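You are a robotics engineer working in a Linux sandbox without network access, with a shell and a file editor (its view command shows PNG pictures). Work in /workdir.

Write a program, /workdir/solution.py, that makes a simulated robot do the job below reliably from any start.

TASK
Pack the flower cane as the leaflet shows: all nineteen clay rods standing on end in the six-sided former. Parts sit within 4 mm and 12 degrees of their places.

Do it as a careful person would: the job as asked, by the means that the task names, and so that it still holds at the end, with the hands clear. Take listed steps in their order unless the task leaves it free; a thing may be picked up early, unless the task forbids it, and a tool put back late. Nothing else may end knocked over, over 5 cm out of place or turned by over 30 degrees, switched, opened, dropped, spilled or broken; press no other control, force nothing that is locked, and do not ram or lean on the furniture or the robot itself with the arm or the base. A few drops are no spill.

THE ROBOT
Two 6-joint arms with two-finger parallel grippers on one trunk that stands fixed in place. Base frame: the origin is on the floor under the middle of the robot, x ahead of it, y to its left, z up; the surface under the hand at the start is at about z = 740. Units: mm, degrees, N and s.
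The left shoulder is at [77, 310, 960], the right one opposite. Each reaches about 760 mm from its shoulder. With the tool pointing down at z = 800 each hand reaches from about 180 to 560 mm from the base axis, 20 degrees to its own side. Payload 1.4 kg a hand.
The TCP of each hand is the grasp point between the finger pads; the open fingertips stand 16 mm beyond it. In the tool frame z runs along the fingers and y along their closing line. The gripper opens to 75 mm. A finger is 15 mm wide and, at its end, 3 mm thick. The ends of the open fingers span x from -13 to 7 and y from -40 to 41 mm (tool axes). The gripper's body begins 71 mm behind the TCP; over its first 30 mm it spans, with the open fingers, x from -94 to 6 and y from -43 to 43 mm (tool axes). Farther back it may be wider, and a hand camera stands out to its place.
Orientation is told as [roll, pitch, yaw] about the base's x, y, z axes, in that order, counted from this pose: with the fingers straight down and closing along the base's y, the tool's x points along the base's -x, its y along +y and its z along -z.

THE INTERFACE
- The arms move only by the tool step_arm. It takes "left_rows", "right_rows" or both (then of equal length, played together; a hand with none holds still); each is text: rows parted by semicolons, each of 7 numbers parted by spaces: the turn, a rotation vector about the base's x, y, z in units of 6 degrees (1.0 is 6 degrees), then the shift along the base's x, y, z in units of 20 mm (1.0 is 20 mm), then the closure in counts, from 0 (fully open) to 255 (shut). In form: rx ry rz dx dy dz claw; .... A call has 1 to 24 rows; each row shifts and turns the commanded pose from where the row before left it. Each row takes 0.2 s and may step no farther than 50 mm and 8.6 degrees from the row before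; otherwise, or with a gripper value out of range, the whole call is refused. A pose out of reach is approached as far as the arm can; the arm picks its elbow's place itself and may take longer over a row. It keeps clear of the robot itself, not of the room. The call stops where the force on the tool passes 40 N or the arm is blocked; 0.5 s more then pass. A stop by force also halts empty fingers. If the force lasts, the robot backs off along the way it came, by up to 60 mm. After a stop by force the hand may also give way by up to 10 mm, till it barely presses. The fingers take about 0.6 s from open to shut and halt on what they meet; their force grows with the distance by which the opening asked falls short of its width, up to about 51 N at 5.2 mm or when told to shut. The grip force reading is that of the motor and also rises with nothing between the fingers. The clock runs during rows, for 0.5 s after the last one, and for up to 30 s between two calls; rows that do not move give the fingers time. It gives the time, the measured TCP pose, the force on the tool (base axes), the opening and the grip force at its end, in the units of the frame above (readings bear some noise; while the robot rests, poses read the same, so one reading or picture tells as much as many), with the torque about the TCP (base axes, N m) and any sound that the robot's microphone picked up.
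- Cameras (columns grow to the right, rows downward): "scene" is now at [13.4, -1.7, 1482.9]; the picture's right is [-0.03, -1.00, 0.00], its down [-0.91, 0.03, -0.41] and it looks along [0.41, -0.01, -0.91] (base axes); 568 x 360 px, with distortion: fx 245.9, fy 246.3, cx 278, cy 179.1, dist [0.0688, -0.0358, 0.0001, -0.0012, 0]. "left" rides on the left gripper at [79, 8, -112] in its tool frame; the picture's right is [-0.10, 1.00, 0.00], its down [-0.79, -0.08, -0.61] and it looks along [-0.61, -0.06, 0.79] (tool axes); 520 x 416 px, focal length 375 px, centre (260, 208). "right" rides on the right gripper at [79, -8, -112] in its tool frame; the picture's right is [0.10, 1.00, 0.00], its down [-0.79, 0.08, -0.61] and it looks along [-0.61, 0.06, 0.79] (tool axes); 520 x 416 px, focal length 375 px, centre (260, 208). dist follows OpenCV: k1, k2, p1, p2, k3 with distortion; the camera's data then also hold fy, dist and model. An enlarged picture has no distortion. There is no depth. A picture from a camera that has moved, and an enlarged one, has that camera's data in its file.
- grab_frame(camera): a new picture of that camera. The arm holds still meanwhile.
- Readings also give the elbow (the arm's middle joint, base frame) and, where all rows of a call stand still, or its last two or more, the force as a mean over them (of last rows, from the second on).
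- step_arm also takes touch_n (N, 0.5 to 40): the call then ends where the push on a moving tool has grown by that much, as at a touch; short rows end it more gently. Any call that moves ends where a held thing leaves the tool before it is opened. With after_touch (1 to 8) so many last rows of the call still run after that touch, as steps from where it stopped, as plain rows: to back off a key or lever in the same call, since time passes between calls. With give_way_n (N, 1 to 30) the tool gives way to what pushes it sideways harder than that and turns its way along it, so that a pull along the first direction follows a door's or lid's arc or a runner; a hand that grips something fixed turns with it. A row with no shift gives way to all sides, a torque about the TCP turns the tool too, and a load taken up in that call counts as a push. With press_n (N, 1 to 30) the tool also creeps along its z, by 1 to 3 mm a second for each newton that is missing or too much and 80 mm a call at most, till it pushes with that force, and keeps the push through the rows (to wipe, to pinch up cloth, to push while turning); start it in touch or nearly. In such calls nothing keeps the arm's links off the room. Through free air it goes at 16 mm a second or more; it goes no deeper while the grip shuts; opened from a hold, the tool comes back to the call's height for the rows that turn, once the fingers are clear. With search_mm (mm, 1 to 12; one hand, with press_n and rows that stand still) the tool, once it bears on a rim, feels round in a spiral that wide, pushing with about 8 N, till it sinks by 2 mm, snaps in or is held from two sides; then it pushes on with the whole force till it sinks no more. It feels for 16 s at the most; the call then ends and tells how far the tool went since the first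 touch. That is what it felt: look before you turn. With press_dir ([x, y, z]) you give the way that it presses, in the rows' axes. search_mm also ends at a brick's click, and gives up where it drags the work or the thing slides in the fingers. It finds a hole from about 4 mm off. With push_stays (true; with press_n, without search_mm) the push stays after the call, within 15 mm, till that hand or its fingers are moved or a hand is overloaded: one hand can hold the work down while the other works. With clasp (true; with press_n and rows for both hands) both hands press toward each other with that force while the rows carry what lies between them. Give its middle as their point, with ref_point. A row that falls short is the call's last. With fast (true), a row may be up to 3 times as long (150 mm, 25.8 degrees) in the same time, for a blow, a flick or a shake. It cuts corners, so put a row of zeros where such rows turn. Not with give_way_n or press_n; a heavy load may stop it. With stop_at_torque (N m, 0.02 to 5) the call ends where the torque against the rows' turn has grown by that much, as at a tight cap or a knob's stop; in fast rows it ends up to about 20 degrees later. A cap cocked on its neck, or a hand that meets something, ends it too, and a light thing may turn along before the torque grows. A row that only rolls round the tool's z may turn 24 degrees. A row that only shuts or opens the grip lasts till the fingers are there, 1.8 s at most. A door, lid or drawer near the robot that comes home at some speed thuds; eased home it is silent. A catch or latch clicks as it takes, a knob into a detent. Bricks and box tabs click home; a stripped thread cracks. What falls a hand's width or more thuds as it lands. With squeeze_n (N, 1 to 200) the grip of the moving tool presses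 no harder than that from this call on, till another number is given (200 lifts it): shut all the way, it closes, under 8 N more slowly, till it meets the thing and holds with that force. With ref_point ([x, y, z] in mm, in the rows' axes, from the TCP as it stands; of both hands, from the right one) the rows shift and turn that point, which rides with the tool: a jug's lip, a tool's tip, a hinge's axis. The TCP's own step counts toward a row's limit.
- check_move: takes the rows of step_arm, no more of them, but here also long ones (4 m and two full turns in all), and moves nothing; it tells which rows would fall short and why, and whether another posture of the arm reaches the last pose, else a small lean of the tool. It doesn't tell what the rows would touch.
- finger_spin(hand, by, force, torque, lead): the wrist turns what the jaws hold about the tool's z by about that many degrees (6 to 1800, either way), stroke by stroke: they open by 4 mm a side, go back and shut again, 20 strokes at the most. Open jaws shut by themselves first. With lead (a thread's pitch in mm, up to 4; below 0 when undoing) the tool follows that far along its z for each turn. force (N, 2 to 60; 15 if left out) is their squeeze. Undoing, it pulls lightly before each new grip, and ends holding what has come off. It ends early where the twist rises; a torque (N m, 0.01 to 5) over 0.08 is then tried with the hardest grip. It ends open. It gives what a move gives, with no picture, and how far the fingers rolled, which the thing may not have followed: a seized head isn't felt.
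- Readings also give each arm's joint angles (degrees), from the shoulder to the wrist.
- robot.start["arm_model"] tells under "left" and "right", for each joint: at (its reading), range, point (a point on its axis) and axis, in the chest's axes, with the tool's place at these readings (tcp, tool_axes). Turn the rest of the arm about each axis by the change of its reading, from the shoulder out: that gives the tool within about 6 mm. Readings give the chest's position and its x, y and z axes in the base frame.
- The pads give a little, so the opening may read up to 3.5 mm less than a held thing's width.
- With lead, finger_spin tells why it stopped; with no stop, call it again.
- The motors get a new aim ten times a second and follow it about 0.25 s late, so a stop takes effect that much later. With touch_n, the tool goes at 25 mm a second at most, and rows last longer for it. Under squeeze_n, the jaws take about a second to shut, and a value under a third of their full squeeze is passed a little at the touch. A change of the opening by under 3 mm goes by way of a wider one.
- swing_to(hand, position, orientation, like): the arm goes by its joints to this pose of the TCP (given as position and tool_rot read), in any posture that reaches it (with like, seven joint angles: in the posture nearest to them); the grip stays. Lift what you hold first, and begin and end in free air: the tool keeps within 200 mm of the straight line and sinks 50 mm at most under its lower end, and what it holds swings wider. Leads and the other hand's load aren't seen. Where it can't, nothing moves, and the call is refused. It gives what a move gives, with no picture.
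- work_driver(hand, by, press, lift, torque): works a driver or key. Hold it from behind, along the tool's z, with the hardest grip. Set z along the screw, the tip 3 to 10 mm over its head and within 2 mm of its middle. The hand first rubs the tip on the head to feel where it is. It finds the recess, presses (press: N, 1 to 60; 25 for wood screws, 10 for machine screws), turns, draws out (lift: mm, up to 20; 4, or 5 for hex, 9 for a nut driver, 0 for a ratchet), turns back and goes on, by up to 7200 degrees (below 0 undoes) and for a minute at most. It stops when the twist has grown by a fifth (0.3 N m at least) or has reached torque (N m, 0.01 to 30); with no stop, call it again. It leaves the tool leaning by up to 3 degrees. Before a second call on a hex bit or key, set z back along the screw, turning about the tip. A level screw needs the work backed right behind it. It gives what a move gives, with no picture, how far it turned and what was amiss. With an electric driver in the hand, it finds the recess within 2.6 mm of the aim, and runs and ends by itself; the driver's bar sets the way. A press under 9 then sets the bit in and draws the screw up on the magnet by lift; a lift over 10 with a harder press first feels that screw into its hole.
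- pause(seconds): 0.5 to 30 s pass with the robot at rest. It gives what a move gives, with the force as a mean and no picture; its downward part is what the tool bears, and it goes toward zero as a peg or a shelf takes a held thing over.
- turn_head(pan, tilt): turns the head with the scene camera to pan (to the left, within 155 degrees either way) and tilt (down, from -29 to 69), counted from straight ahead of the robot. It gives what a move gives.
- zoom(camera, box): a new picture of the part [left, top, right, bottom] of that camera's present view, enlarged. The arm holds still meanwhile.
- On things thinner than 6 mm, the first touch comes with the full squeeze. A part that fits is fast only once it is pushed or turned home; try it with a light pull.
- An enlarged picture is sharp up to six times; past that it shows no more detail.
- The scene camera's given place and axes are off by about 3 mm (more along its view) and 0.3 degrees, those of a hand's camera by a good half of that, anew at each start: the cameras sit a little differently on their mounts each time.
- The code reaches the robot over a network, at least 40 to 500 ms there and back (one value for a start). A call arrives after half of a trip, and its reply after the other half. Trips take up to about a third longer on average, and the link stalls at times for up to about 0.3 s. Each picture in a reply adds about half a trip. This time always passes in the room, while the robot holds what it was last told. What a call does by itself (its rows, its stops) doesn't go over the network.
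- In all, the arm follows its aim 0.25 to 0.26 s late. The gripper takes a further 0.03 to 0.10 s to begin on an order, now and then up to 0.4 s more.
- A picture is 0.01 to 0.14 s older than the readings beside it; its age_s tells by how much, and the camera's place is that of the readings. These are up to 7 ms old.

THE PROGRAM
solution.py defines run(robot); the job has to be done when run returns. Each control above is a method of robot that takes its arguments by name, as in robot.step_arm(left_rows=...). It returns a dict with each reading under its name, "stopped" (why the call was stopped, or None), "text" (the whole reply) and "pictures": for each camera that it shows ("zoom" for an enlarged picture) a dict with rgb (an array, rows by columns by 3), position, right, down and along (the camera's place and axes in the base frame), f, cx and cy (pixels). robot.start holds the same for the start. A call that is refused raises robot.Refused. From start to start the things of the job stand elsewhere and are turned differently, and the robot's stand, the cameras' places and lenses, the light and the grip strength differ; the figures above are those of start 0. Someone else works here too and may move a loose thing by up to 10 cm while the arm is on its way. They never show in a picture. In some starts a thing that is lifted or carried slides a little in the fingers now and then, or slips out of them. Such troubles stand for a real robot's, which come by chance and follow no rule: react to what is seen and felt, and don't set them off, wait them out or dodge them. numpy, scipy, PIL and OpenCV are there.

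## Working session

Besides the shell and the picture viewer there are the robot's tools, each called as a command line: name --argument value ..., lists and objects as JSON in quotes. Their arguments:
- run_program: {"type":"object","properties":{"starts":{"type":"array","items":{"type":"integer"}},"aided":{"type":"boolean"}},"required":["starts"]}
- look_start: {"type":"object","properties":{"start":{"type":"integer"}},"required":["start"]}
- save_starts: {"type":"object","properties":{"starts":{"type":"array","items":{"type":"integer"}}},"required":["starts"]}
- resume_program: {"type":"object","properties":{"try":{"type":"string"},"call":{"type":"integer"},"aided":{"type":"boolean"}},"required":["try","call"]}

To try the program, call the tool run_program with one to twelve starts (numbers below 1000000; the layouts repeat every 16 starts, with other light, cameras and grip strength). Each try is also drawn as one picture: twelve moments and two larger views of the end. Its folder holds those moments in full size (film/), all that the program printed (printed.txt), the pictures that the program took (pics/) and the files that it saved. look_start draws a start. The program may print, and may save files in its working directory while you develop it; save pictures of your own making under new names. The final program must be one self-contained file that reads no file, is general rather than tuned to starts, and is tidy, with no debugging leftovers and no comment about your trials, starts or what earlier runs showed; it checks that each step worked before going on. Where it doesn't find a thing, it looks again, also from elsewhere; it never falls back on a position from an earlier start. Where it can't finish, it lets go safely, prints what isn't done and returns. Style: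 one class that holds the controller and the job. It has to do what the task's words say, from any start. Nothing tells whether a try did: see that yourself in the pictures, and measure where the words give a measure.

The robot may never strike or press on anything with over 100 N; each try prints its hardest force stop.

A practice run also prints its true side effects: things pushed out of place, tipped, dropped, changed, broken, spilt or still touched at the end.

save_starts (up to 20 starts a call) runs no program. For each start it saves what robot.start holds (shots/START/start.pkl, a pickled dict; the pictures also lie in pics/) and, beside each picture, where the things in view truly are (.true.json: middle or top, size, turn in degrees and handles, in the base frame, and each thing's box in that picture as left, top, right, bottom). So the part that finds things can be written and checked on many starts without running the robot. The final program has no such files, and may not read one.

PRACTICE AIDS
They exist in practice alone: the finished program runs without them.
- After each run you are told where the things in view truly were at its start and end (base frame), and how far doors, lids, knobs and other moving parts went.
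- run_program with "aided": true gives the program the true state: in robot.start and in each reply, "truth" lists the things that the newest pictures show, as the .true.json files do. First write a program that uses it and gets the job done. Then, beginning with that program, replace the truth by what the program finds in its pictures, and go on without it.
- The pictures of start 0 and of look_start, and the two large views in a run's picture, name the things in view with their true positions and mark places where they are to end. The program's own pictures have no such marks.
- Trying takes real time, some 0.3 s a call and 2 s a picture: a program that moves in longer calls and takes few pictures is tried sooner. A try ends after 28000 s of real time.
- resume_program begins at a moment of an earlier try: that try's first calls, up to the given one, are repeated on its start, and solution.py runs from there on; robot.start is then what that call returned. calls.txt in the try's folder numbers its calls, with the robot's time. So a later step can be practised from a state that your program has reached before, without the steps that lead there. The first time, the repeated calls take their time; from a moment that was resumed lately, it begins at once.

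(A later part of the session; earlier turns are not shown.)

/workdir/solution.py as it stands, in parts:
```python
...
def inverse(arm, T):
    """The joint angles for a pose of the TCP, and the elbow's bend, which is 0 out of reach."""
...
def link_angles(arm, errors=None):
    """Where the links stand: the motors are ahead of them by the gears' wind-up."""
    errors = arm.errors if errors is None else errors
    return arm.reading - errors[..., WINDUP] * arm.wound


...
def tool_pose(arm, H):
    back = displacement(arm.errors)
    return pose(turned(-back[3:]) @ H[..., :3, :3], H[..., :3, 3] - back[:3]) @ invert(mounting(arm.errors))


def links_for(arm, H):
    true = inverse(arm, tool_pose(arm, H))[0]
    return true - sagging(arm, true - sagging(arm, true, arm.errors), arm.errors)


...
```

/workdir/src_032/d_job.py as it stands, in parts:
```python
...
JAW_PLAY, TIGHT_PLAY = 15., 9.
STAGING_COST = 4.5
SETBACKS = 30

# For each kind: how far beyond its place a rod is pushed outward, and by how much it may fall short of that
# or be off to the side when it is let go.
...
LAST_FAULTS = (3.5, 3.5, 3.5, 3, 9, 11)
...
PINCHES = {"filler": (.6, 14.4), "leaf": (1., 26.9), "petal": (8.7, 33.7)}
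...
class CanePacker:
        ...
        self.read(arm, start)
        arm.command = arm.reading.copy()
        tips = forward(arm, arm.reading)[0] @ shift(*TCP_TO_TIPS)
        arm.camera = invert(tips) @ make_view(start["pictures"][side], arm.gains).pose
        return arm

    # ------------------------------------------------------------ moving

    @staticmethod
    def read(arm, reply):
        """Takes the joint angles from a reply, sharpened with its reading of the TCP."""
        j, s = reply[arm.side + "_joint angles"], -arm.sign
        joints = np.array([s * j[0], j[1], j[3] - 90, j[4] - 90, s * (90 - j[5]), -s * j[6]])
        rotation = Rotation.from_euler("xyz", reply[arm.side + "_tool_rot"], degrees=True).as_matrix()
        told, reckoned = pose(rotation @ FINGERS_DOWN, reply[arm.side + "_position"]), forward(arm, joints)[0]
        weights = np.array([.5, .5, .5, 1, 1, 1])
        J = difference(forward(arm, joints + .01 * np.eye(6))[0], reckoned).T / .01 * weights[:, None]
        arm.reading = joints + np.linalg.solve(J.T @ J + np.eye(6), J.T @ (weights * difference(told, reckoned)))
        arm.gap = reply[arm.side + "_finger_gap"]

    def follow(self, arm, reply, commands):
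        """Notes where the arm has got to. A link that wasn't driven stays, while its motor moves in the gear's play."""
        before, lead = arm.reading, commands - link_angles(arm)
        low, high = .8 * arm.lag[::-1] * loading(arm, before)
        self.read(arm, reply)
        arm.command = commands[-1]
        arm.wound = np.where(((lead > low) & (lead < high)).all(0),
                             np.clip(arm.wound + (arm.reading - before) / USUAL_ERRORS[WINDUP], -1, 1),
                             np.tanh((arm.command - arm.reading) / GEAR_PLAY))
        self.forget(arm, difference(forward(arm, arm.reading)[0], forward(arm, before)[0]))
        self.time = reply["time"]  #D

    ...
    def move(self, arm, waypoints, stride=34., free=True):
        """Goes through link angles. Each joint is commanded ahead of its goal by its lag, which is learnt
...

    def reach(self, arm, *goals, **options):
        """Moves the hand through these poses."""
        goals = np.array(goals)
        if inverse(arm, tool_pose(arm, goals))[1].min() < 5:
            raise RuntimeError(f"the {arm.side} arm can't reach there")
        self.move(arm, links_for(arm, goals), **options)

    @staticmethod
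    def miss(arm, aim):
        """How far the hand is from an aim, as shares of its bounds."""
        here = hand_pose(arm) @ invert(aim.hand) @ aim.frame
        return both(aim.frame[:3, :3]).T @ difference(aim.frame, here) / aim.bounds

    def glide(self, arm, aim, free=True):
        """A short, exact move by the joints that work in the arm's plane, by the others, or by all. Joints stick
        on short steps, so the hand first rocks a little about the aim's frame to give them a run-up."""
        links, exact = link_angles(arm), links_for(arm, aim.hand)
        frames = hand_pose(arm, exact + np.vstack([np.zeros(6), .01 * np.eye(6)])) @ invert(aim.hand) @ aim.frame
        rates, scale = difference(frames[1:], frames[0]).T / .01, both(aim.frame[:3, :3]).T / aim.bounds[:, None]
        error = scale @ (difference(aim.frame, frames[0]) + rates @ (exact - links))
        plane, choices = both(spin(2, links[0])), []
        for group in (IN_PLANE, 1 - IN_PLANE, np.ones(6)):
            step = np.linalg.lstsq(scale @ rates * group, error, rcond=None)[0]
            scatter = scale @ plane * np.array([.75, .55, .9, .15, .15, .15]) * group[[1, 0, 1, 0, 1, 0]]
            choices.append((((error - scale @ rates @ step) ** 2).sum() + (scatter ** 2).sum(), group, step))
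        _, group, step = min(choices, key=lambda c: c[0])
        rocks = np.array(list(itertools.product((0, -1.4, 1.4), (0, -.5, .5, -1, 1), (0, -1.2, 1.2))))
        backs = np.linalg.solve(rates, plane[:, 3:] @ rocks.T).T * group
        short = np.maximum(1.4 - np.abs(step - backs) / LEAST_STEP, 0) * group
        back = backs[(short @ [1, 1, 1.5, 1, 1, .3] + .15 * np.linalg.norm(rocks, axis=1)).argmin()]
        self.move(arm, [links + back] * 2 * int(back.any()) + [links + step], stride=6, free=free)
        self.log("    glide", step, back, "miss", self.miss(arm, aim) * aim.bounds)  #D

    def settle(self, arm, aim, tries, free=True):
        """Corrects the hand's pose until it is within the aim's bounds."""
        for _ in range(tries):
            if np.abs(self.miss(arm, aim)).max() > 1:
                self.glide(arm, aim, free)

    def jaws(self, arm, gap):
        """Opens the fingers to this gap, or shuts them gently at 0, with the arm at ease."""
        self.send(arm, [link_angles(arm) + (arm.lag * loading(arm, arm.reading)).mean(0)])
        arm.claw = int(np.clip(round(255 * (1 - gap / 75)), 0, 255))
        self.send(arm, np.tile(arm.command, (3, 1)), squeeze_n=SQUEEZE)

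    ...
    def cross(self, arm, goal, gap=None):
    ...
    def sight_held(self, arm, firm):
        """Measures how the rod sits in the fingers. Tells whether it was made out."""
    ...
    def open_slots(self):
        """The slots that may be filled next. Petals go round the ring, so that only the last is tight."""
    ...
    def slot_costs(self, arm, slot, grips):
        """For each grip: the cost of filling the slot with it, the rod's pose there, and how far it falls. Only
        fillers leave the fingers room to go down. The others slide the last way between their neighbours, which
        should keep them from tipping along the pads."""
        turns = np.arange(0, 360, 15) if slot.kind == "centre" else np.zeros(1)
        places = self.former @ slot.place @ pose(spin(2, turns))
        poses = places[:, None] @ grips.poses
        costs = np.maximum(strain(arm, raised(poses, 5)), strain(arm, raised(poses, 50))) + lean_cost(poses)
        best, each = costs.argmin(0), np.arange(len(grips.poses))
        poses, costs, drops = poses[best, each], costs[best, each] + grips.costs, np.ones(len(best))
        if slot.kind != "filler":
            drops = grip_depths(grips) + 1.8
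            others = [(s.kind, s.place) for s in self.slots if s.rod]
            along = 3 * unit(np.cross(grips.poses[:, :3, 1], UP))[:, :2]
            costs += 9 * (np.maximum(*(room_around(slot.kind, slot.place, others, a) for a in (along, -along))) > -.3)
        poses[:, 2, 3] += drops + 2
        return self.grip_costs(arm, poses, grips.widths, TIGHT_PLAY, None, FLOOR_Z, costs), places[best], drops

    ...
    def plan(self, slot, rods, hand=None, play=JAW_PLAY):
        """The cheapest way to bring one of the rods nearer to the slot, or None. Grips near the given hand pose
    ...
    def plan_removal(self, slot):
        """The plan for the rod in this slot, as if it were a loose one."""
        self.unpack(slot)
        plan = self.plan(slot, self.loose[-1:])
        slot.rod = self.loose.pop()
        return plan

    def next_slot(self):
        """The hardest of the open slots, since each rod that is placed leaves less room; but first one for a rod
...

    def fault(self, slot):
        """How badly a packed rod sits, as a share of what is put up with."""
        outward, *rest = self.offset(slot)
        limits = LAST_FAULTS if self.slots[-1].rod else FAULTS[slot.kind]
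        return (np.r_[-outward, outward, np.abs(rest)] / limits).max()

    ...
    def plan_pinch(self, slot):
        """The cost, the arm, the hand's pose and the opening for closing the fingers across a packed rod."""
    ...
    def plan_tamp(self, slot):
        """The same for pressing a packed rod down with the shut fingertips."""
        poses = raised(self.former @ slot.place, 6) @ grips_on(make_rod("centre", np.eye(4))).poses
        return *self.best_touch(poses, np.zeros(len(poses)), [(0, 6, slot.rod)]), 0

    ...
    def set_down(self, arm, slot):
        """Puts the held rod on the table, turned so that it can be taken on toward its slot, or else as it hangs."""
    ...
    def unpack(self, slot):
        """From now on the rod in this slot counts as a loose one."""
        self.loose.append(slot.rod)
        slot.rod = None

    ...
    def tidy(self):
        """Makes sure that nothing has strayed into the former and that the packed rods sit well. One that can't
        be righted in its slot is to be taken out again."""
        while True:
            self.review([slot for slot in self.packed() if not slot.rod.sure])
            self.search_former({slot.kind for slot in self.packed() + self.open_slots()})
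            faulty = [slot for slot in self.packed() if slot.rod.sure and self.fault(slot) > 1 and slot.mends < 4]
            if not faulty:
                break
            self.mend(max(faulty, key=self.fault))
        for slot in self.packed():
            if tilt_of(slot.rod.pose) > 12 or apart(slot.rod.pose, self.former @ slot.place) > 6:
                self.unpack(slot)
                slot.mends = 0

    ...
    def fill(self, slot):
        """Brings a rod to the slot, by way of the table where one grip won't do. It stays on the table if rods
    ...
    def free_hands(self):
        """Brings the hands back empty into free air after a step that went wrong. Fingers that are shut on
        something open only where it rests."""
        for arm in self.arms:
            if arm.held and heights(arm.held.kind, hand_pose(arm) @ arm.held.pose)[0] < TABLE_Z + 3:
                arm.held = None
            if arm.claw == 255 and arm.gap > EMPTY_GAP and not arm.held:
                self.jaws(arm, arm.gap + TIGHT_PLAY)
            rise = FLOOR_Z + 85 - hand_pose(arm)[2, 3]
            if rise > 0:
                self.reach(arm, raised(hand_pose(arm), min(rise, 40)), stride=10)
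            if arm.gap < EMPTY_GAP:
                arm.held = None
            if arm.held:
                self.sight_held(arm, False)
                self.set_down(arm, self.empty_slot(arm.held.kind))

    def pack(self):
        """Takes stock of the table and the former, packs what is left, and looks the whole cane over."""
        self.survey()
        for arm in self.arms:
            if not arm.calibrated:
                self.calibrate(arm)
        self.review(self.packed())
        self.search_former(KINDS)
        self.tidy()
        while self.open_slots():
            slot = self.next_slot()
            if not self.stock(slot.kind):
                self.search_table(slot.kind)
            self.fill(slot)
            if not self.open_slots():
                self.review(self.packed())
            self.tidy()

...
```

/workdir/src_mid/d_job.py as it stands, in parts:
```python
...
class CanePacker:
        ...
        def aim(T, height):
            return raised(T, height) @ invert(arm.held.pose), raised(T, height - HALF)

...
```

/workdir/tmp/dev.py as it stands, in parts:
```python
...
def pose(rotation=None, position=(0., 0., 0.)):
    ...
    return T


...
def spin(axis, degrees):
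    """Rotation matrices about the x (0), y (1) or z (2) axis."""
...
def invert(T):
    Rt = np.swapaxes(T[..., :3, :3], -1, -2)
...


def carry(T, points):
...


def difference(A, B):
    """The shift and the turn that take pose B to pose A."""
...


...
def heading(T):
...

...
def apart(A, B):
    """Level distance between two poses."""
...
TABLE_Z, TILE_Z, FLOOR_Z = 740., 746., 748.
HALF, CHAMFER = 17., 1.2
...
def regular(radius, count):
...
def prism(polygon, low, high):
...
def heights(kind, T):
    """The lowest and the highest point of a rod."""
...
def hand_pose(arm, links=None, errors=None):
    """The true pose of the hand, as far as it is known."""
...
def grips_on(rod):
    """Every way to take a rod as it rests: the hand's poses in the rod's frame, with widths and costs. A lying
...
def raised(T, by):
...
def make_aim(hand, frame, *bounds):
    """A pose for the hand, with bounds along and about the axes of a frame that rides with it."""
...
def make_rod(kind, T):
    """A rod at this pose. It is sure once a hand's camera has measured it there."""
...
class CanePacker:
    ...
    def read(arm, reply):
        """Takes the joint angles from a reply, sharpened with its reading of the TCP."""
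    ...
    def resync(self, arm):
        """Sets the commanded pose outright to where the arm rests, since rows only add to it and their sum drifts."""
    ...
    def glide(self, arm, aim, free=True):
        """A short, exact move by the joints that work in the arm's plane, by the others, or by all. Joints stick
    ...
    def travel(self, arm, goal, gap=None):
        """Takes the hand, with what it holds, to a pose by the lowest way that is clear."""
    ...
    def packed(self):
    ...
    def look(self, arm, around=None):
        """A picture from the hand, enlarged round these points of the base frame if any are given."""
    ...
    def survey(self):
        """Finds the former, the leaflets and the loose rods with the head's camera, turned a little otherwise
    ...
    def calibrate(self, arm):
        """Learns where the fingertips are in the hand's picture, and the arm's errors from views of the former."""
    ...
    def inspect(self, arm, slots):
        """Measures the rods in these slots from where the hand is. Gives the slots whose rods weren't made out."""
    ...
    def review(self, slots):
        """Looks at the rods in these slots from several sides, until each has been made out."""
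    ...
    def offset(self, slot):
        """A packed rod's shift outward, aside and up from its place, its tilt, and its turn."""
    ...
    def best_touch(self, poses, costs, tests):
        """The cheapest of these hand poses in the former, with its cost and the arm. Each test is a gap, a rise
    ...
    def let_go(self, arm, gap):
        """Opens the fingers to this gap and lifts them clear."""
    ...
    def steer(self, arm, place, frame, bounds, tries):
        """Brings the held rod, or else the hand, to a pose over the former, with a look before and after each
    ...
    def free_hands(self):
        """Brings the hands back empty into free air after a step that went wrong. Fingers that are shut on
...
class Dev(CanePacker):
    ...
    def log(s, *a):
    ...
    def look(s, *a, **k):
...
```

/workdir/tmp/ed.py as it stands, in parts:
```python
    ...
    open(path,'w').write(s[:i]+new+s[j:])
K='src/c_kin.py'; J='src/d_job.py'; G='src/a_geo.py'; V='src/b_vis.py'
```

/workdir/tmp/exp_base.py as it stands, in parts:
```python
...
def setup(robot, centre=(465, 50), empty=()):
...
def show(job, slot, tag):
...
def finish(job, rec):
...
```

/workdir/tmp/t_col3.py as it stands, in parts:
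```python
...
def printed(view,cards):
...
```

```bash
cd /workdir; cat > tmp/exp2.py <<'E'


def run(robot):
    job, rec = setup(robot, empty=(14, 18))
    try:
        for arm in job.arms:
            job.resync(arm)
        job.free_hands()
        job.survey()
        job.calibrate(job.arms[0]); job.calibrate(job.arms[1])
        job.review(job.packed())
        slot = job.slots[15]
        show(job, slot, 'start')
        for trial, (gap, force) in enumerate(((11, 3), (11, 8), (11, 14))):
            turn = job.offset(slot)[4]
            if abs(turn) < 8: break
            top = pose(spin(2, heading(slot.rod.pose)), slot.rod.pose[:3, 3])
            grips = grips_on(make_rod("centre", np.eye(4))).poses
            poses = raised(top, 7) @ grips
            lean = np.degrees(np.arccos(-poses[:, 2, 2]))
            cost, arm, goal = job.best_touch(poses, lean / 10, [(gap, 6, slot.rod)])
            print('twist', turn, cost, arm.side, np.degrees(np.arccos(-goal[2, 2])))
            frame = pose(top[:3, :3], goal[:3, 3])
            job.travel(arm, raised(goal, 24), gap)
            job.resync(arm)
            job.steer(arm, raised(goal, 17), raised(frame, 17), (1.2, 1.2, 3, 1.5, 1.5, 1.5), 2)
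            job.glide(arm, make_aim(goal, frame, .6, 1, 1, 2, 2, 2), False)
            print('force', rec.calls[-1][2][arm.side + '_force'], hand_pose(arm)[:3, 3], goal[:3, 3])
            for rows in (["0 0 0 0 0 0 %d" % arm.claw] * 8, ["0 0 %.3f 0 0 0 %d" % (-turn / 60, arm.claw)] * 10):
                r = rec.step_arm(**{arm.side + "_rows": ";".join(rows)}, press_n=force)
                job.read(arm, r); arm.command = arm.reading.copy()
                print('force', r[arm.side + '_force'], r['stopped'], hand_pose(arm)[:3, 3], heading(hand_pose(arm)))
                job.look(arm, carry(job.former, prism(regular(50, 6), 15, 2 * HALF)))
            job.resync(arm)
            slot.rod.sure = False
            job.let_go(arm, gap)
            job.inspect(arm, job.packed())
            job.review([slot])
            show(job, slot, 'after twist')
    except BaseException:
        traceback.print_exc(file=__import__('sys').stdout)
    finish(job, rec)
E
cat tmp/dev.py tmp/exp_base.py tmp/exp2.py > solution.py
```

```text
(no output)
```

resume_program --try "032_start318" --call 613

```text
start 318: the program ran to its end; ended at 1477 s after 96 calls; force stops 0; side effects: none; picture: runs/035_start318/film.png
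truly, at the start (base frame, mm): petal rod middle [470.0, 224.0, 763.0], turned -102.0 degrees; petal rod middle [474.0, 281.0, 763.0], turned -105.0 degrees; petal rod middle [478.0, 338.0, 763.0], turned -104.0 degrees; petal rod middle [545.0, 220.0, 763.0], turned -84.0 degrees; petal rod middle [549.0, 276.0, 763.0], turned -101.0 degrees; petal rod middle [553.0, 333.0, 763.0], turned -97.0 degrees; leaf rod middle [482.0, 397.0, 763.0], turned -105.0 degrees; leaf rod middle [557.0, 392.0, 763.0], turned -96.0 degrees; leaf rod middle [486.0, 456.0, 763.0], turned -106.0 degrees; leaf rod middle [436.0, -248.0, 763.0], turned -78.0 degrees; leaf rod middle [511.0, -246.0, 763.0], turned -89.0 degrees; leaf rod middle [325.0, -302.0, 757.0], turned 72.0 degrees; filler rod middle [430.0, -75.0, 763.0], turned -100.0 degrees; filler rod middle [432.0, -132.0, 763.0], turned -83.0 degrees; filler rod middle [434.0, -189.0, 763.0], turned -95.0 degrees; filler rod middle [509.0, -73.0, 763.0], turned -91.0 degrees
truly, at the end (base frame, mm): petal rod middle [452.0, 43.0, 765.0], turned -170.0 degrees; petal rod middle [483.0, 59.0, 765.0], turned 29.0 degrees; petal rod middle [483.0, 40.0, 765.0], turned -31.0 degrees; petal rod middle [466.0, 29.0, 765.0], turned -91.0 degrees; petal rod middle [465.0, 71.0, 765.0], turned 90.0 degrees; petal rod middle [553.0, 333.0, 763.0], turned -97.0 degrees; leaf rod middle [503.0, 50.0, 765.0], turned 0.0 degrees; leaf rod middle [485.0, 18.0, 765.0], turned -61.0 degrees; leaf rod middle [447.0, 17.0, 765.0], turned -120.0 degrees; leaf rod middle [427.0, 51.0, 765.0], turned -177.0 degrees; leaf rod middle [446.0, 83.0, 765.0], turned 120.0 degrees; leaf rod middle [485.0, 83.0, 765.0], turned 63.0 degrees; filler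 rod middle [498.0, 68.0, 765.0], turned 30.0 degrees; filler rod middle [468.0, 12.0, 765.0], turned -90.0 degrees; filler rod middle [434.0, 29.0, 765.0], turned -150.0 degrees; filler rod middle [432.0, 70.0, 765.0], turned 150.0 degrees
38 start True [ -4.4  -3.2   0.    0.  -29.1]
twist -29.103064543708584 1.0026309421202566 left 0.0
force [-1.4, 1.0, 2.4] [450.33  47.36 782.86] [450.79  46.74 781.  ]
force [-1.4, 1.8, 3.2] None [450.38  46.87 782.07] -40.2576106073758
force [-2.1, 2.1, 4.1] None [449.76  49.13 782.16] 158.87898485557994
59 after twist True [ -4.3  -2.1  -0.    0.  -25.4]
twist -25.351689803744915 0.002549455632398958 left 0.0
force [1.2, 0.4, 3.3] [450.9   46.16 782.88] [451.04  45.79 781.  ]
force [-0.2, -1.2, 7.6] None [450.8   45.46 781.34] 160.06045685899468
force [-4.6, 3.4, 7.9] None [450.42  49.09 780.82] 153.72396001297122
76 after twist True [ -4.7  -1.5   0.    0.  -22.6]
twist -22.585043264885062 0.0025551010858654963 left 0.0
force [-2.1, 1.3, 2.5] [451.37  45.48 782.35] [451.66  45.48 781.  ]
force [-4.2, 0.9, 11.1] None [452.08  45.09 779.51] -143.87317799021585
force [-5.4, 4.1, 14.3] None [451.74  48.03 779.13] 169.59796179984093
93 after twist True [ -5.5  -0.8   0.    0.  -19.3]
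```

```bash
cd /workdir; cp tmp/solution_final_030.py solution.py; grep -n "def mend" -A42 src/d_job.py | cut -c1-200 | grep '#D'; grep -n "def reach" -A8 src/d_job.py; grep -n "def make_room" -A22 src/d_job.py | grep '#D'; grep -n "def slot_costs" -A20 src/d_job.py | grep '#D'
python - <<'E'
s=open('src/d_job.py').read()
def rep(a,b,n=1):
    global s
    assert s.count(a)==n,(s.count(a),a)
    s=s.replace(a,b)

# reach guard
rep('''    def reach(self, arm, *goals, **options):
        """Moves the hand through these poses."""
        goals = np.array(goals)
        if inverse(arm, tool_pose(arm, goals))[1].min() < 5:
            raise RuntimeError(f"the {arm.side} arm can't reach there")
        self.move(arm, links_for(arm, goals), **options)
''','''    @staticmethod
    def check_reach(arm, goals):
        if inverse(arm, tool_pose(arm, goals))[1].min() < LEAST_BEND:
            raise RuntimeError(f"the {arm.side} arm can't reach there")

    def reach(self, arm, *goals, **options):
        """Moves the hand through these poses."""
        self.check_reach(arm, np.array(goals))
        self.move(arm, links_for(arm, np.array(goals)), **options)

    def lift(self, arm, by):
        """Raises the hand: straight up, or by the shoulder alone where the arm is too stretched for that."""
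        goal = raised(hand_pose(arm), by)
        straight = inverse(arm, tool_pose(arm, goal))[1] >= LEAST_BEND
        self.move(arm, [links_for(arm, goal) if straight else link_angles(arm) - [0, by / 9, 0, 0, 0, 0]], stride=10)
''')
rep('''        links, exact = link_angles(arm), links_for(arm, aim.hand)
''','''        self.check_reach(arm, aim.hand)
        links, exact = link_angles(arm), links_for(arm, aim.hand)
''')
rep('''                self.reach(arm, raised(hand_pose(arm), min(rise, 40)), stride=10)
''','''                self.lift(arm, min(rise, 40))
''')
rep('''SETBACKS = 30
''','''SETBACKS = 30
LEAST_BEND = 5.
''')
open('src/d_job.py','w').write(s)
E
grep -n "def mend" -A36 src/d_job.py
```

```text
964-            self.log("MEND repack", slot.kind, round(heading(slot.place)), np.array(self.offset(slot)))  #D
981-            self.log("  pinched", arm.gap, self.miss(arm, make_aim(goal, frame, 1, 1, 1, 1, 1, 1)))  #D
161:    def reach(self, arm, *goals, **options):
162-        """Moves the hand through these poses."""
163-        goals = np.array(goals)
164-        if inverse(arm, tool_pose(arm, goals))[1].min() < 5:
165-            raise RuntimeError(f"the {arm.side} arm can't reach there")
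166-        self.move(arm, links_for(arm, goals), **options)
167-
168-    @staticmethod
169-    def miss(arm, aim):
1016-                self.log("MEND room", other.kind, bool(home), bool(plan))  #D
967:    def mend(self, slot):
968-        """Rights a packed rod that sits badly. Where there is room, it is taken out and put in anew. Else the
969-        fingers close across it, centred on where it belongs; or, if it stands high or that hasn't helped, they
970-        press it down."""
971-        rod = slot.rod
972-        slot.mends += 1
973-        high = heights(slot.kind, rod.pose)[0] > FLOOR_Z + 3
974-        if slot.kind in ("filler", "leaf") and slot.mends < 3 and (plan := self.plan_removal(slot)) and plan.direct:
975-            self.log("MEND repack", slot.kind, round(heading(slot.place)), np.array(self.offset(slot)))  #D
976-            self.unpack(slot)
977-            self.fill(slot)
978-            return
979-        press = high != (slot.mends == 3) or slot.kind == "centre"
980-        cost, arm, goal, gap = self.plan_tamp(slot) if press else self.plan_pinch(slot)
981-        if cost > 9:
982-            return
983-        self.log("MEND", slot.kind, round(heading(slot.place)), np.array(self.offset(slot)), arm.side, "cost %.1f gap %.1f" % (cost, gap), (invert(self.former @ slot.place) @ goal)[:3, 3], "tilt %.0f" % np.degrees(np.arcsin(-goal[2, 0])))  #D
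984-        frame = pose((self.former @ slot.place)[:3, :3], goal[:3, 3])
985-        self.travel(arm, raised(goal, 24), gap)
986-        self.resync(arm)
987-        self.steer(arm, raised(goal, 17), raised(frame, 17), (1.2, 1.2, 3, 1.5, 1.5, 1.5), 2)
988-        self.glide(arm, make_aim(goal, frame, .6, 1, 1, 2, 2, 2), False)
989-        if gap:
990-            self.settle(arm, make_aim(goal, frame, .9, 2, 1.5, 2, 2, 2), 2, False)
991-            self.jaws(arm, 0)
992-            self.log("  pinched", arm.gap, self.miss(arm, make_aim(goal, frame, 1, 1, 1, 1, 1, 1)))  #D
993-            rod.pose = self.former @ slot.place
994-        rod.sure = False
995-        self.let_go(arm, min(gap, arm.gap + TIGHT_PLAY))
996-        self.inspect(arm, self.packed())
997-
998-    # ------------------------------------------------------------ the job as a whole
999-
1000-    def tidy(self):
1001-        """Makes sure that nothing has strayed into the former and that the packed rods sit well. One that can't
1002-        be righted in its slot is to be taken out again."""
1003-        while True:
```

```bash
cd /workdir; python - <<'E'
s=open('src/d_job.py').read()
def rep(a,b,n=1):
    global s
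    assert s.count(a)==n,(s.count(a),a)
    s=s.replace(a,b)
rep('''        self.check_reach(arm, aim.hand)
        links, exact''','''        self.check_reach(arm, aim.hand)
        if np.linalg.norm(difference(aim.hand, hand_pose(arm))[3:]) > WIDE_TURN:
            self.log("  wide turn", difference(aim.hand, hand_pose(arm)))  #D
            self.cross(arm, raised(aim.hand, 15))
        links, exact''')
rep('''        on short steps, so the hand first rocks a little about the aim's frame to give them a run-up."""''',
'''        on short steps, so the hand first rocks a little about the aim's frame to give them a run-up. A wide turn
        is made higher up."""''')
rep('''LEAST_BEND = 5.
''','''LEAST_BEND, WIDE_TURN = 5., 18.
''')
i=s.index('    def mend(self, slot):'); j=s.index('    # ------------------------------------------------------------ the job as a whole')
s=s[:i]+'''    def touch(self, slot, arm, goal, gap):
        """Brings the fingers down to a packed rod; open ones then close across it."""
        place = self.former @ slot.place
        frame = pose(place[:3, :3], goal[:3, 3])
        self.travel(arm, raised(goal, 24), gap)
        self.resync(arm)
        self.steer(arm, raised(goal, 17), raised(frame, 17), (1.2, 1.2, 3, 1.5, 1.5, 1.5), 2)
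        self.glide(arm, make_aim(goal, frame, .6, 1, 1, 2, 2, 2), False)
        if gap:
            self.settle(arm, make_aim(goal, frame, .9, 2, 1.5, 2, 2, 2), 2, False)
            self.jaws(arm, 0)
            self.log("  pinched", arm.gap, self.miss(arm, make_aim(goal, frame, 1, 1, 1, 1, 1, 1)))  #D
            slot.rod.pose = place
        slot.rod.sure = False

    def lift_out(self, slot):
        """Puts a packed petal on the table together with the filler behind it, since no finger fits between the two.
        Tells whether there was room for that. It weighs as several setbacks."""
        behind = min(self.slots[:6], key=lambda other: apart(other.place, slot.place))
        cost, arm, goal, gap = self.plan_pinch(slot)
        self.log("MEND lift out", round(heading(slot.place)), np.array(self.offset(slot)), arm.side, "cost %.1f" % cost)  #D
        if cost > 9 or not behind.rod:
            return False
        self.setbacks += 3
        self.touch(slot, arm, goal, gap)
        if abs(arm.gap - PINCHES["petal"][1]) > 5:
            raise RuntimeError("the fingers didn't close on the petal rod and its filler")
        hand, beside = hand_pose(arm), invert(behind.place) @ slot.place
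        arm.held = Record(kind="filler", pose=invert(hand) @ behind.rod.pose, source=behind.rod)
        slot.rod, slot.mends, behind.rod = None, 0, None
        self.reach(arm, raised(hand, 20), raised(hand, 45), stride=8)
        if not self.sight_held(arm, True):
            raise RuntimeError("the filler rod can't be made out in the fingers")
        filler = self.set_down(arm, behind)
        self.loose.append(make_rod("petal", filler.pose @ beside))
        self.review(self.packed())
        return True

    def mend(self, slot):
        """Rights a packed rod that sits badly. Where there is room, it is taken out and put in anew. Else the
        fingers close across it, centred on where it belongs; or, if it stands high or that hasn't helped, they
        press it down. A petal that is still far off after all that is lifted out."""
        slot.mends += 1
        high = heights(slot.kind, slot.rod.pose)[0] > FLOOR_Z + 3
        if slot.kind in ("filler", "leaf") and slot.mends < 3 and (plan := self.plan_removal(slot)) and plan.direct:
            self.log("MEND repack", slot.kind, round(heading(slot.place)), np.array(self.offset(slot)))  #D
            self.unpack(slot)
            self.fill(slot)
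            return
        if slot.kind == "petal" and slot.mends == MENDS and self.fault(slot, True) > 1 and self.lift_out(slot):
            return
        press = high != (slot.mends == 3) or slot.kind == "centre"
        cost, arm, goal, gap = self.plan_tamp(slot) if press else self.plan_pinch(slot)
        if cost <= 9:
            self.log("MEND", slot.kind, round(heading(slot.place)), np.array(self.offset(slot)), arm.side, "cost %.1f gap %.1f" % (cost, gap), (invert(self.former @ slot.place) @ goal)[:3, 3], "tilt %.0f" % np.degrees(np.arcsin(-goal[2, 0])))  #D
            self.touch(slot, arm, goal, gap)
            self.let_go(arm, min(gap, arm.gap + TIGHT_PLAY))
            self.inspect(arm, self.packed())

'''+s[j:]
rep('''    def fault(self, slot):
        """How badly a packed rod sits, as a share of what is put up with."""''','''    def fault(self, slot, lenient=False):
        """How badly a packed rod sits, as a share of what is put up with."""''')
rep('''limits = LAST_FAULTS if self.slots[-1].rod else''','''limits = LAST_FAULTS if lenient or self.slots[-1].rod else''')
rep('''self.fault(slot) > 1 and slot.mends < 4]''','''self.fault(slot) > 1 and slot.mends < MENDS]''')
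rep('''SETBACKS = 30
''','''SETBACKS, MENDS = 30, 4
''')
rep('''        if slot.kind != "filler":
            drops''','''        if slot.kind != "filler" or any(other.kind == "leaf" for other in self.packed()):
            drops''')
rep('''        """For each grip: the cost of filling the slot with it, the rod's pose there, and how far it falls. Only
        fillers leave the fingers room to go down. The others slide the last way between their neighbours, which
        should keep them from tipping along the pads."""''','''        """For each grip: the cost of filling the slot with it, the rod's pose there, and how far it falls. Only
        among fillers do the fingers have room to go down. Later rods slide the last way between their neighbours,
        which should keep them from tipping along the pads."""''')
rep('''        while self.open_slots():
            slot = self.next_slot()''','''        while self.open_slots() and self.setbacks < SETBACKS:
            slot = self.next_slot()''')
open('src/d_job.py','w').write(s)
E
grep -n "def make_room" -A22 src/d_job.py
cat > tmp/exp3.py <<'E'


def run(robot):
    job, rec = setup(robot, empty=(14, 18))
    try:
        job.run()
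        for s in job.packed(): show(job, s, s.kind)
    except BaseException:
        traceback.print_exc(file=__import__('sys').stdout)
    finish(job, rec)
E
python build.py 19 tmp/dev.py; cat tmp/dev.py tmp/exp_base.py tmp/exp3.py > solution.py
```

```text
1047:    def make_room(self, rods):
1048-        """Puts away a rod that stands in the way of these, even a packed one if they have fallen into the former."""
1049-        def distance(other):
1050-            return min(apart(other.pose, rod.pose) for rod in rods)
1051-
1052-        homes = [(rod, None) for rod in self.loose]
1053-        if self.in_former(rods[0]):
1054-            homes += [(slot.rod, slot) for slot in self.packed()]
1055-        for other, home in sorted(homes, key=lambda pair: distance(pair[0])):
1056-            if 0 < distance(other) < 80:
1057-                slot = home or self.empty_slot(other.kind)
1058-                plan = self.plan_removal(home) if home else self.plan(slot, [other])
1059-                self.log("MEND room", other.kind, bool(home), bool(plan))  #D
1060-                if plan:
1061-                    if home:
1062-                        self.unpack(home)
1063-                    if plan := self.take(slot, plan):
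1064-                        self.set_down(plan.arm, slot)
1065-                        return
1066-        raise RuntimeError(f"no {rods[0].kind} rod can be taken")
1067-
1068-    def fill(self, slot):
1069-        """Brings a rod to the slot, by way of the table where one grip won't do. It stays on the table if rods
```

resume_program --try "032_start318" --call 613

```text
start 318: the program ran to its end; ended at 1844 s after 244 calls; force stops 0; side effects: none; picture: runs/036_start318/film.png
truly, at the start (base frame, mm): petal rod middle [470.0, 224.0, 763.0], turned -102.0 degrees; petal rod middle [474.0, 281.0, 763.0], turned -105.0 degrees; petal rod middle [478.0, 338.0, 763.0], turned -104.0 degrees; petal rod middle [545.0, 220.0, 763.0], turned -84.0 degrees; petal rod middle [549.0, 276.0, 763.0], turned -101.0 degrees; petal rod middle [553.0, 333.0, 763.0], turned -97.0 degrees; leaf rod middle [482.0, 397.0, 763.0], turned -105.0 degrees; leaf rod middle [557.0, 392.0, 763.0], turned -96.0 degrees; leaf rod middle [486.0, 456.0, 763.0], turned -106.0 degrees; leaf rod middle [436.0, -248.0, 763.0], turned -78.0 degrees; leaf rod middle [511.0, -246.0, 763.0], turned -89.0 degrees; leaf rod middle [325.0, -302.0, 757.0], turned 72.0 degrees; filler rod middle [430.0, -75.0, 763.0], turned -100.0 degrees; filler rod middle [432.0, -132.0, 763.0], turned -83.0 degrees; filler rod middle [434.0, -189.0, 763.0], turned -95.0 degrees; filler rod middle [509.0, -73.0, 763.0], turned -91.0 degrees
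truly, at the end (base frame, mm): petal rod middle [447.0, 39.0, 765.0], turned -150.0 degrees; petal rod middle [483.0, 59.0, 765.0], turned 29.0 degrees; petal rod middle [483.0, 40.0, 765.0], turned -31.0 degrees; petal rod middle [466.0, 29.0, 765.0], turned -89.0 degrees; petal rod middle [465.0, 71.0, 765.0], turned 90.0 degrees; petal rod middle [447.0, 60.0, 765.0], turned 152.0 degrees; leaf rod middle [503.0, 50.0, 765.0], turned 0.0 degrees; leaf rod middle [485.0, 18.0, 765.0], turned -61.0 degrees; leaf rod middle [448.0, 17.0, 765.0], turned -120.0 degrees; leaf rod middle [427.0, 50.0, 765.0], turned 180.0 degrees; leaf rod middle [446.0, 83.0, 765.0], turned 120.0 degrees; leaf rod middle [485.0, 83.0, 765.0], turned 63.0 degrees; filler rod middle [498.0, 68.0, 765.0], turned 30.0 degrees; filler rod middle [468.0, 12.0, 765.0], turned -90.0 degrees; filler rod middle [433.0, 30.0, 765.0], turned -150.0 degrees; filler rod middle [432.0, 70.0, 765.0], turned 150.0 degrees
38 MEND petal -150 [ -4.73  -3.23   0.     0.   -29.16] left cost 1.7 gap 54.6
54 MEND petal -150 [ -1.35  -1.01   0.     0.   -30.77] left cost 0.6 gap 47.8
66 MEND petal -150 [ -1.33  -0.7    0.     0.   -31.52] left cost 0.0 gap 0.0
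78 MEND lift out -150 [ -1.55  -0.6    0.     0.   -32.18] left cost 0.6
All nineteen rods stand in their places.
241 final [1.31 2.92 0.   0.   3.31] mends 0 setbacks 3
241 filler True [ 0.5 -1.1  0.   0.   0.2]
241 filler True [0.9 0.4 0.  0.  0.1]
241 filler True [ 0.6 -1.  -0.   0.   0.4]
241 filler True [ 0.4  1.6  0.   0.  -0.2]
241 filler True [0.8 2.9 0.  0.  0.1]
241 filler True [1.  0.9 0.  0.  0.3]
241 leaf True [ 0.8 -0.2  0.   0.   0.3]
241 leaf True [ 0.7 -0.8  0.   0.   3.3]
241 leaf True [ 0.7 -0.1  0.   0.   0.3]
241 leaf True [-0.   0.3  0.   0.  -0.1]
241 leaf True [-0.3  1.7  0.   0.   0.5]
241 leaf True [ 0.3  1.4  0.   0.  -1. ]
241 petal True [ 0.3 -0.9  0.   0.  -0.4]
241 petal True [ 1.2  0.2  0.   0.  -0.2]
241 petal True [-0.1  0.7 -0.   0.   1.8]
241 petal True [0.9 1.2 0.  0.  0. ]
241 petal True [1.1 1.5 0.  0.  0.4]
241 petal True [ 1.3  0.2 -0.   0.  -0.7]
241 centre True [ 0.   1.8  0.   0.  -0. ]
```

```bash
cd /workdir; cp tmp/solution_final_030.py solution.py; awk '$1>=78 && $1<=185' runs/036_start318/log.txt | grep -v "former\|glide\|steer" | cut -c1-150 | head -60; python tmp/mm.py 036_start318 755 1000 7 zoom
```

```text
78 1462   placed petal -150 0.81 67 [ -1.55  -0.6    0.     0.     0.   -32.18] dz 0.2
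78 1462 MEND lift out -150 [ -1.55  -0.6    0.     0.   -32.18] left cost 0.6
78 1462   travel 1 2.0 [27.28 14.88]
86 1481   pinched 36.4 [ 1.18 -0.03 -0.59 -0.02 -0.37 -0.2 ]
88 1485   held 1 0.82 90 [ 0.32 -1.15 -0.52 -0.45  0.05  0.05] gap 36.4
88 1485 set down [330.  40. 757.] 4.9 stands True lean 0.0
88 1485   travel 1 0.3 [10.36 30.  ]
90 1489   still held 0.79 87 0.5 [ 0.38 -0.3  -0.43 -0.09 -0.1  -0.25]
95 1501   travel 1 6.9 [22.87 30.  ]
97 1505 plan filler -150 left [327.94  41.71 757.  ] cost 6.0 width 44.6 play 15 True tilt 10
97 1505   travel 1 0.2 [30.   15.18]
99 1512   fits filler [(1.0, -120)]
99 1512   rod 16 [-0.36 -1.02  2.03 -0.   -0.    0.11]
99 1512 plan filler -150 left [327.61  41.17 758.41] cost 6.0 width 44.6 play 15 True tilt 10
103 1520   grip 44.0 44.6
105 1524   held 1 1.0 103 [-0.47 -0.02  0.86 -0.14  0.13  0.07] gap 44.0
106 1524 insert cost 0.0 drop 11.5 room 0.8 [-0.4  1.2] [0.6 1.2]
106 1524   travel 2 2.0 [11.18 12.  ]
108 1528   still held 0.83 86 0.7 [ 0.05  0.13 -0.28  0.11  0.47  0.33]
110 1532   still held 0.9 93 0.5 [-0.19 -0.06  0.07 -0.11  0.35 -0.04]
112 1535   still held 0.95 98 0.5 [-0.48 -0.25  0.51 -0.17  0.18 -0.08]
112 1535   entered [-1.14  1.34 -3.63  0.22  0.2   0.01]
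115 1541   still held 0.99 76 0.5 [-0.63 -0.29  0.72  0.03  0.01  0.21]
117 1544   still held 0.99 77 0.5 [-0.58 -0.26  0.65  0.06  0.04  0.18]
117 1544   release [ 0.18  0.89 10.69 -0.1   0.03  0.52] depth [9.74]
121 1550   placed filler -150 0.99 82 [ 0.51  1.15  0.    0.    0.   -0.02] dz 0.8
121 1550 plan petal -150 left [336.59  56.69 757.  ] cost 0.3 width 19.3 play 15 True tilt 10
121 1550   travel 2 2.0 [30.   16.57]
123 1556   fits petal [(0.74, -154)]
123 1556   rod 14 [ -1.69   3.18   1.05   0.     0.   -33.99]
123 1556 plan petal -150 left [335.35  58.84 757.87] cost 2.8 width 19.3 play 15 True tilt 10
123 1556   travel 1 2.0 [ 8.65 12.58]
125 1560   fits petal [(0.79, -154)]
125 1560   rod 14 [ 0.19  0.02  0.63 -0.   -0.    0.08]
125 1560 plan petal -150 left [335.55  58.86 758.5 ] cost 0.4 width 19.3 play 15 True tilt 10
130 1570   grip 18.8 19.3
132 1573   held 1 0.99 93 [ 0.54  0.17 -0.05 -0.62 -0.83  0.99] gap 18.8
133 1574 insert cost 0.2 drop 9.2 room 2.0 [-1.2 -0.2] [ 2. -0.]
133 1574   travel 2 2.0 [30. 12.]
135 1578   still held 0.59 56 0.7 [-0.09  0.25 -0.03  0.2  -0.34  0.16]
137 1582   still held 0.61 58 0.7 [-0.15  0.12 -0.07 -0.21 -0.01  0.08]
139 1585   still held 0.64 57 0.6 [-0.1   0.04 -0.23 -0.17  0.2  -0.15]
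139 1585   entered [-0.01  0.49  0.37 -0.11 -0.01 -0.08]
142 1591   still held 0.56 44 0.8 [-0.03  0.1  -0.19 -0.07 -0.17 -0.3 ]
142 1591   release [ 0.66 -0.28  8.79  0.08 -0.07  0.16] depth [7.4]
146 1597   placed petal -150 0.71 66 [0.59 0.53 0.   0.   0.   0.4 ] dz 0.7
146 1597 plan petal 150 left [553.26 327.61 763.  ] cost 0.5 width 19.3 play 15 True tilt 15
146 1597   travel 2 2.0 [30.    9.93]
148 1603   fits petal [(0.78, -97)]
148 1603   rod 18 [-4.58 11.29 -0.23  0.   -0.   -6.93]
148 1603 plan petal 150 left [552.36 333.95 762.98] cost 1.1 width 19.3 play 15 True tilt 15
154 1616   grip 19.0 19.3
156 1620   held 1 1.0 96 [ 1.08 -0.18 -0.31  0.79  0.02  0.1 ] gap 19.0
157 1620 insert cost 0.4 drop 9.1 room 0.8 [ 0.2 -0.6] [ 2.  -0.6]
157 1620   travel 2 2.0 [30. 12.]
160 1628   still held 0.62 62 3.2 [ 0.45  0.47 -0.96 -0.45 -0.61  0.27]
161 1628   held 1 0.86 84 [ 0.48  0.11  1.26 -0.55  0.65  0.03] gap 18.8
163 1631   still held 0.51 50 1.0 [ 0.02  0.24  0.05 -0.64  0.09 -0.09]
165 1634   still held 0.52 44 0.8 [ 0.09  0.39  0.19 -0.35  0.3  -0.38]
165 1634   entered [-0.24 -0.21 -0.26  0.15 -0.14  0.08]
15
```

View /workdir/tmp/a.png

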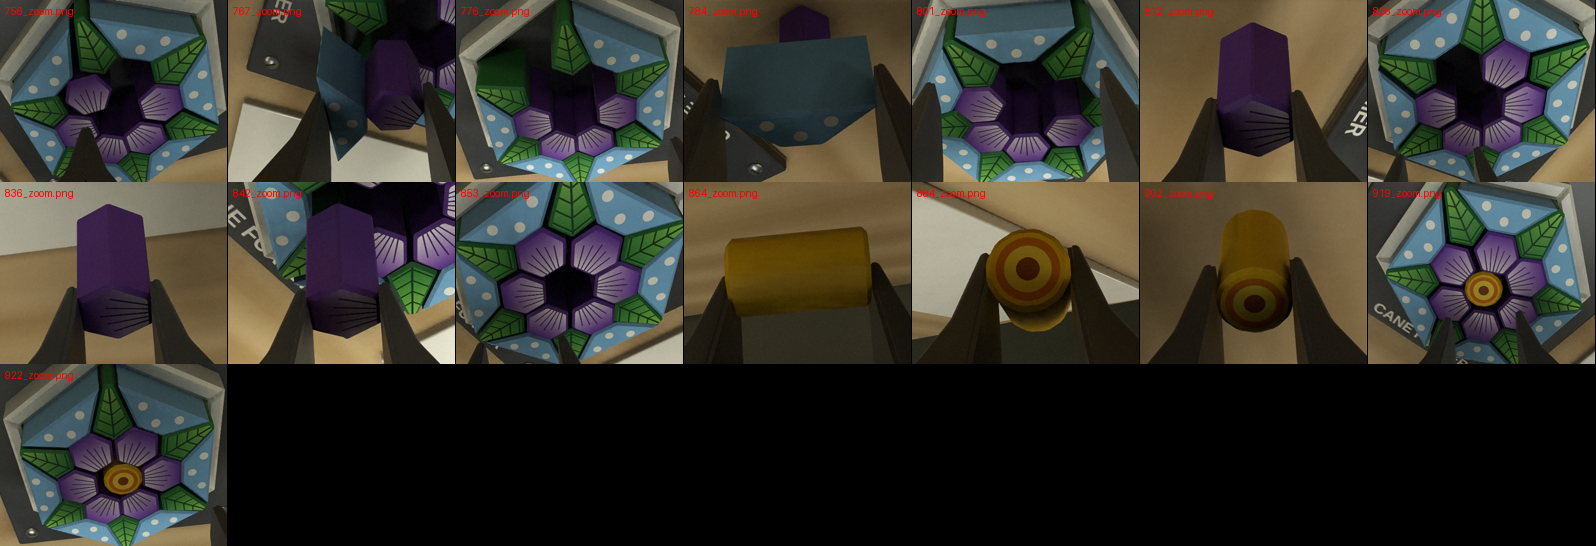

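```bash
cd /workdir; grep -h "left the tool\|slipped out" runs/*/printed.txt | sed 's/; the commanded.*//' | sort | uniq -c; for f in runs/0*/log.txt; do grep -H -B3 "left the tool\|slipped out" $f 2>/dev/null | cut -c1-130; done | head -50; python - <<'E'
import glob,re
# time from the grip to the call before a resync that follows a slip, from the call lists of the final runs
for d in sorted(glob.glob('runs/03[02]_*')):
    t=open(d+'/printed.txt').read()
    if 'left the tool' not in t: continue
    L=[l.split() for l in open(d+'/calls.txt')]
    idx=[i for i,l in enumerate(L) if l[3]=='turn_head'][1:]
    for i in idx[:4]:
        print(d[-5:],' '.join({'step_arm':'s','swing_to':'W','grab_frame':'g','zoom':'z','turn_head':'H'}[l[3]]+('%.0f'%(float(l[1])-float(L[k+i-13][1])) if l[3]=='step_arm' else '') for k,l in enumerate(L[i-12:i+1])))
E
```

```text
      1 183 374 STOP stopped in row 10 (left hand): the held thing left the tool
      1 184 374 TROUBLE the left arm stopped: stopped in row 10 (left hand): the held thing left the tool
      1 542 1215 STOP stopped in row 3 (left hand): the held thing left the tool
      1 543 1216 TROUBLE the left arm stopped: stopped in row 3 (left hand): the held thing left the tool
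      1 686 1573 STOP stopped in row 5 (right hand): the held thing left the tool
      1 687 1574 TROUBLE the right arm stopped: stopped in row 5 (right hand): the held thing left the tool
      1 Setback: the left arm stopped: stopped in row 10 (left hand): the held thing left the tool
      1 Setback: the left arm stopped: stopped in row 3 (left hand): the held thing left the tool
      1 Setback: the left arm stopped: stopped in row 5 (left hand): the held thing left the tool
      1 Setback: the left arm stopped: stopped in row 6 (left hand): the held thing left the tool
      8 Setback: the right arm stopped: stopped in row 10 (right hand): the held thing left the tool
      2 Setback: the right arm stopped: stopped in row 11 (right hand): the held thing left the tool
      1 Setback: the right arm stopped: stopped in row 12 (right hand): the held thing left the tool
      3 Setback: the right arm stopped: stopped in row 13 (right hand): the held thing left the tool
      1 Setback: the right arm stopped: stopped in row 21 (right hand): the held thing left the tool
      1 Setback: the right arm stopped: stopped in row 5 (right hand): the held thing left the tool
      2 Setback: the right arm stopped: stopped in row 8 (right hand): the held thing left the tool
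      3 Setback: the right arm stopped: stopped in row 9 (right hand): the held thing left the tool
      1 stopped in row 10 (left hand): the held thing left the tool
      1 stopped in row 3 (left hand): the held thing left the tool
      1 stopped in row 5 (right hand): the held thing left the tool
runs/023_start200/log.txt-433 930   held 1 1.0 88 [-1.55  0.24 -0.01  1.18  0.19 -2.71] gap 24.6
runs/023_start200/log.txt-433 930 set down [ 329.91 -159.45  757.16] 8.7 stands True lean 8.0
runs/023_start200/log.txt-433 930   travel 2 14.0 [30. 30.]
runs/023_start200/log.txt:434 935 STOP stopped in row 21 (right hand): the held thing left the tool; the commanded pose is now the
runs/023_start200/log.txt-chest position: [-0.1, -0.1, 960.2]
runs/023_start200/log.txt-chest axes: [[1.0, 0.0, 0.0], [0.0, 1.0, 0.0001], [0.0, -0.0001, 1.0]]
runs/023_start200/log.txt-head pan, tilt: [0.0, 56.9]
runs/023_start200/log.txt:stopped in row 21 (right hand): the held thing left the tool; the commanded pose is now the measured one
runs/023_start200/log.txt:435 936 TROUBLE the right arm stopped: stopped in row 21 (right hand): the held thing left the tool; the
--
runs/023_start200/log.txt-462 999   travel 3 14.0 [30. 30.]
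runs/023_start200/log.txt-465 1007   still held 0.89 33 0.6 [ 0.49  0.58 -0.14 -0.03  0.15 -0.75]
runs/023_start200/log.txt-466 1011     glide [  0.1   10.34   0.9  -11.53   0.47  -0.01] [-1.25 -0.08 -0.51  1.14  2.75  0.64] mis
runs/023_start200/log.txt:467 1014 STOP stopped in row 10 (right hand): the held thing left the tool; the commanded pose is now th
--
runs/023_start200/log.txt-chest position: [-0.1, -0.1, 960.2]
runs/023_start200/log.txt-chest axes: [[1.0, 0.0, 0.0], [0.0, 1.0, 0.0], [0.0, 0.0, 1.0]]
runs/023_start200/log.txt-head pan, tilt: [6.0, 55.1]
runs/023_start200/log.txt:stopped in row 10 (right hand): the held thing left the tool; the commanded pose is now the measured one
runs/023_start200/log.txt:468 1015 TROUBLE the right arm stopped: stopped in row 10 (right hand): the held thing left the tool; th
runs/023_start204/log.txt-506 1072     glide [-0.16  0.9  -0.17  0.54 -0.58 -5.68] [-0.63 -0.88  1.57 -1.79  1.48  0.47] miss [-0.
runs/023_start204/log.txt-507 1075     glide [ 0.    1.44  0.92 -2.44  0.    0.  ] [ 0.    0.42 -0.78  0.86 -0.   -0.  ] miss [-0.
runs/023_start204/log.txt-509 1078   grip 19.0 19.3
runs/023_start204/log.txt:510 1081 STOP stopped in row 10 (right hand): the held thing left the tool; the commanded pose is now th
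--
runs/023_start204/log.txt-chest position: [0.1, 0.2, 959.9]
runs/023_start204/log.txt-chest axes: [[1.0, 0.0, 0.0], [0.0, 1.0, 0.0], [0.0, 0.0, 1.0]]
runs/023_start204/log.txt-head pan, tilt: [0.0, 57.0]
runs/023_start204/log.txt:stopped in row 10 (right hand): the held thing left the tool; the commanded pose is now the measured one
runs/023_start204/log.txt:511 1082 TROUBLE the right arm stopped: stopped in row 10 (right hand): the held thing left the tool; th
runs/024_start208/log.txt-699 1625     glide [-0.17  0.21 -0.14  0.59  0.22  0.13] [ 0.19 -1.1   2.89 -3.17 -0.91 -1.11] miss [-3.
runs/024_start208/log.txt-700 1628     glide [-0.19  1.3  -0.07 -0.39  0.31  0.05] [ 0.19 -0.69  1.78 -1.98 -0.91 -1.11] miss [ -2
runs/024_start208/log.txt-702 1632   grip 19.2 20.3
runs/024_start208/log.txt:703 1633 STOP stopped in row 5 (left hand): the held thing left the tool; the commanded pose is now the 
--
runs/024_start208/log.txt-chest position: [-0.1, 0.2, 960.1]
runs/024_start208/log.txt-chest axes: [[1.0, 0.0, 0.0], [0.0, 1.0, 0.0], [0.0, 0.0, 1.0]]
runs/024_start208/log.txt-head pan, tilt: [0.0, 57.1]
runs/024_start208/log.txt:stopped in row 5 (left hand): the held thing left the tool; the commanded pose is now the measured one
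runs/024_start208/log.txt:704 1634 TROUBLE the left arm stopped: stopped in row 5 (left hand): the held thing left the tool; the c
--
runs/024_start208/log.txt-731 1705   held 5 1.0 85 [ -1.48   0.94  -0.19 -11.35   1.08   9.37] gap 16.5
runs/024_start208/log.txt-731 1705 set down [ 330.45 -239.91  758.4 ] 7.9 stands True lean 8.0
runs/024_start208/log.txt-731 1705   travel 4 14.0 [30. 30.]
runs/024_start208/log.txt:732 1711 STOP stopped in row 8 (right hand): the held thing left the tool; the commanded pose is now the
--
runs/024_start208/log.txt-chest axes: [[1.0, 0.0, 0.0001], [0.0, 1.0, 0.0], [-0.0001, 0.0, 1.0]]
runs/024_start208/log.txt-head pan, tilt: [5.9, 55.0]
runs/024_start208/log.txt-heard: thud
runs/024_start208/log.txt:stopped in row 8 (right hand): the held thing left the tool; the commanded pose is now the measured one
t1030 s3 g W s3 s3 s1 s2 s3 W s3 s6 s4 H
rt240 W s4 s3 s3 s4 s1 s2 s3 W s3 s6 s4 H
rt240 s3 s1 s2 s3 s6 s2 s6 s5 g s5 s6 s5 H
rt250 s4 s4 s3 s3 s4 s1 s2 s3 W s3 s6 s2 H
rt250 s5 g W s4 s4 s1 s3 s3 W s3 s6 s2 H
rt250 s4 g s1 s2 s4 z s7 s3 s5 g s5 s5 H
rt314 g W s4 s3 s4 s1 s3 s2 W s3 s6 s2 H
rt314 g s4 s3 g s1 s2 s3 z s7 g s5 s5 H
rt314 z s4 z s8 s2 g s4 s3 s1 s2 s3 s5 H
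rt325 s4 g W s3 s4 s1 s2 s3 W s3 s6 s4 H
rt325 W s4 s3 s2 s4 s4 s4 s1 s3 s4 s6 s5 H
rt325 H g z z z z z z s6 W s6 s2 H
rt327 s3 s5 g W s4 s3 s1 s2 s3 W s3 s5 H
rt327 W s3 s4 s1 s2 s4 z s4 W s3 s6 s1 H
```

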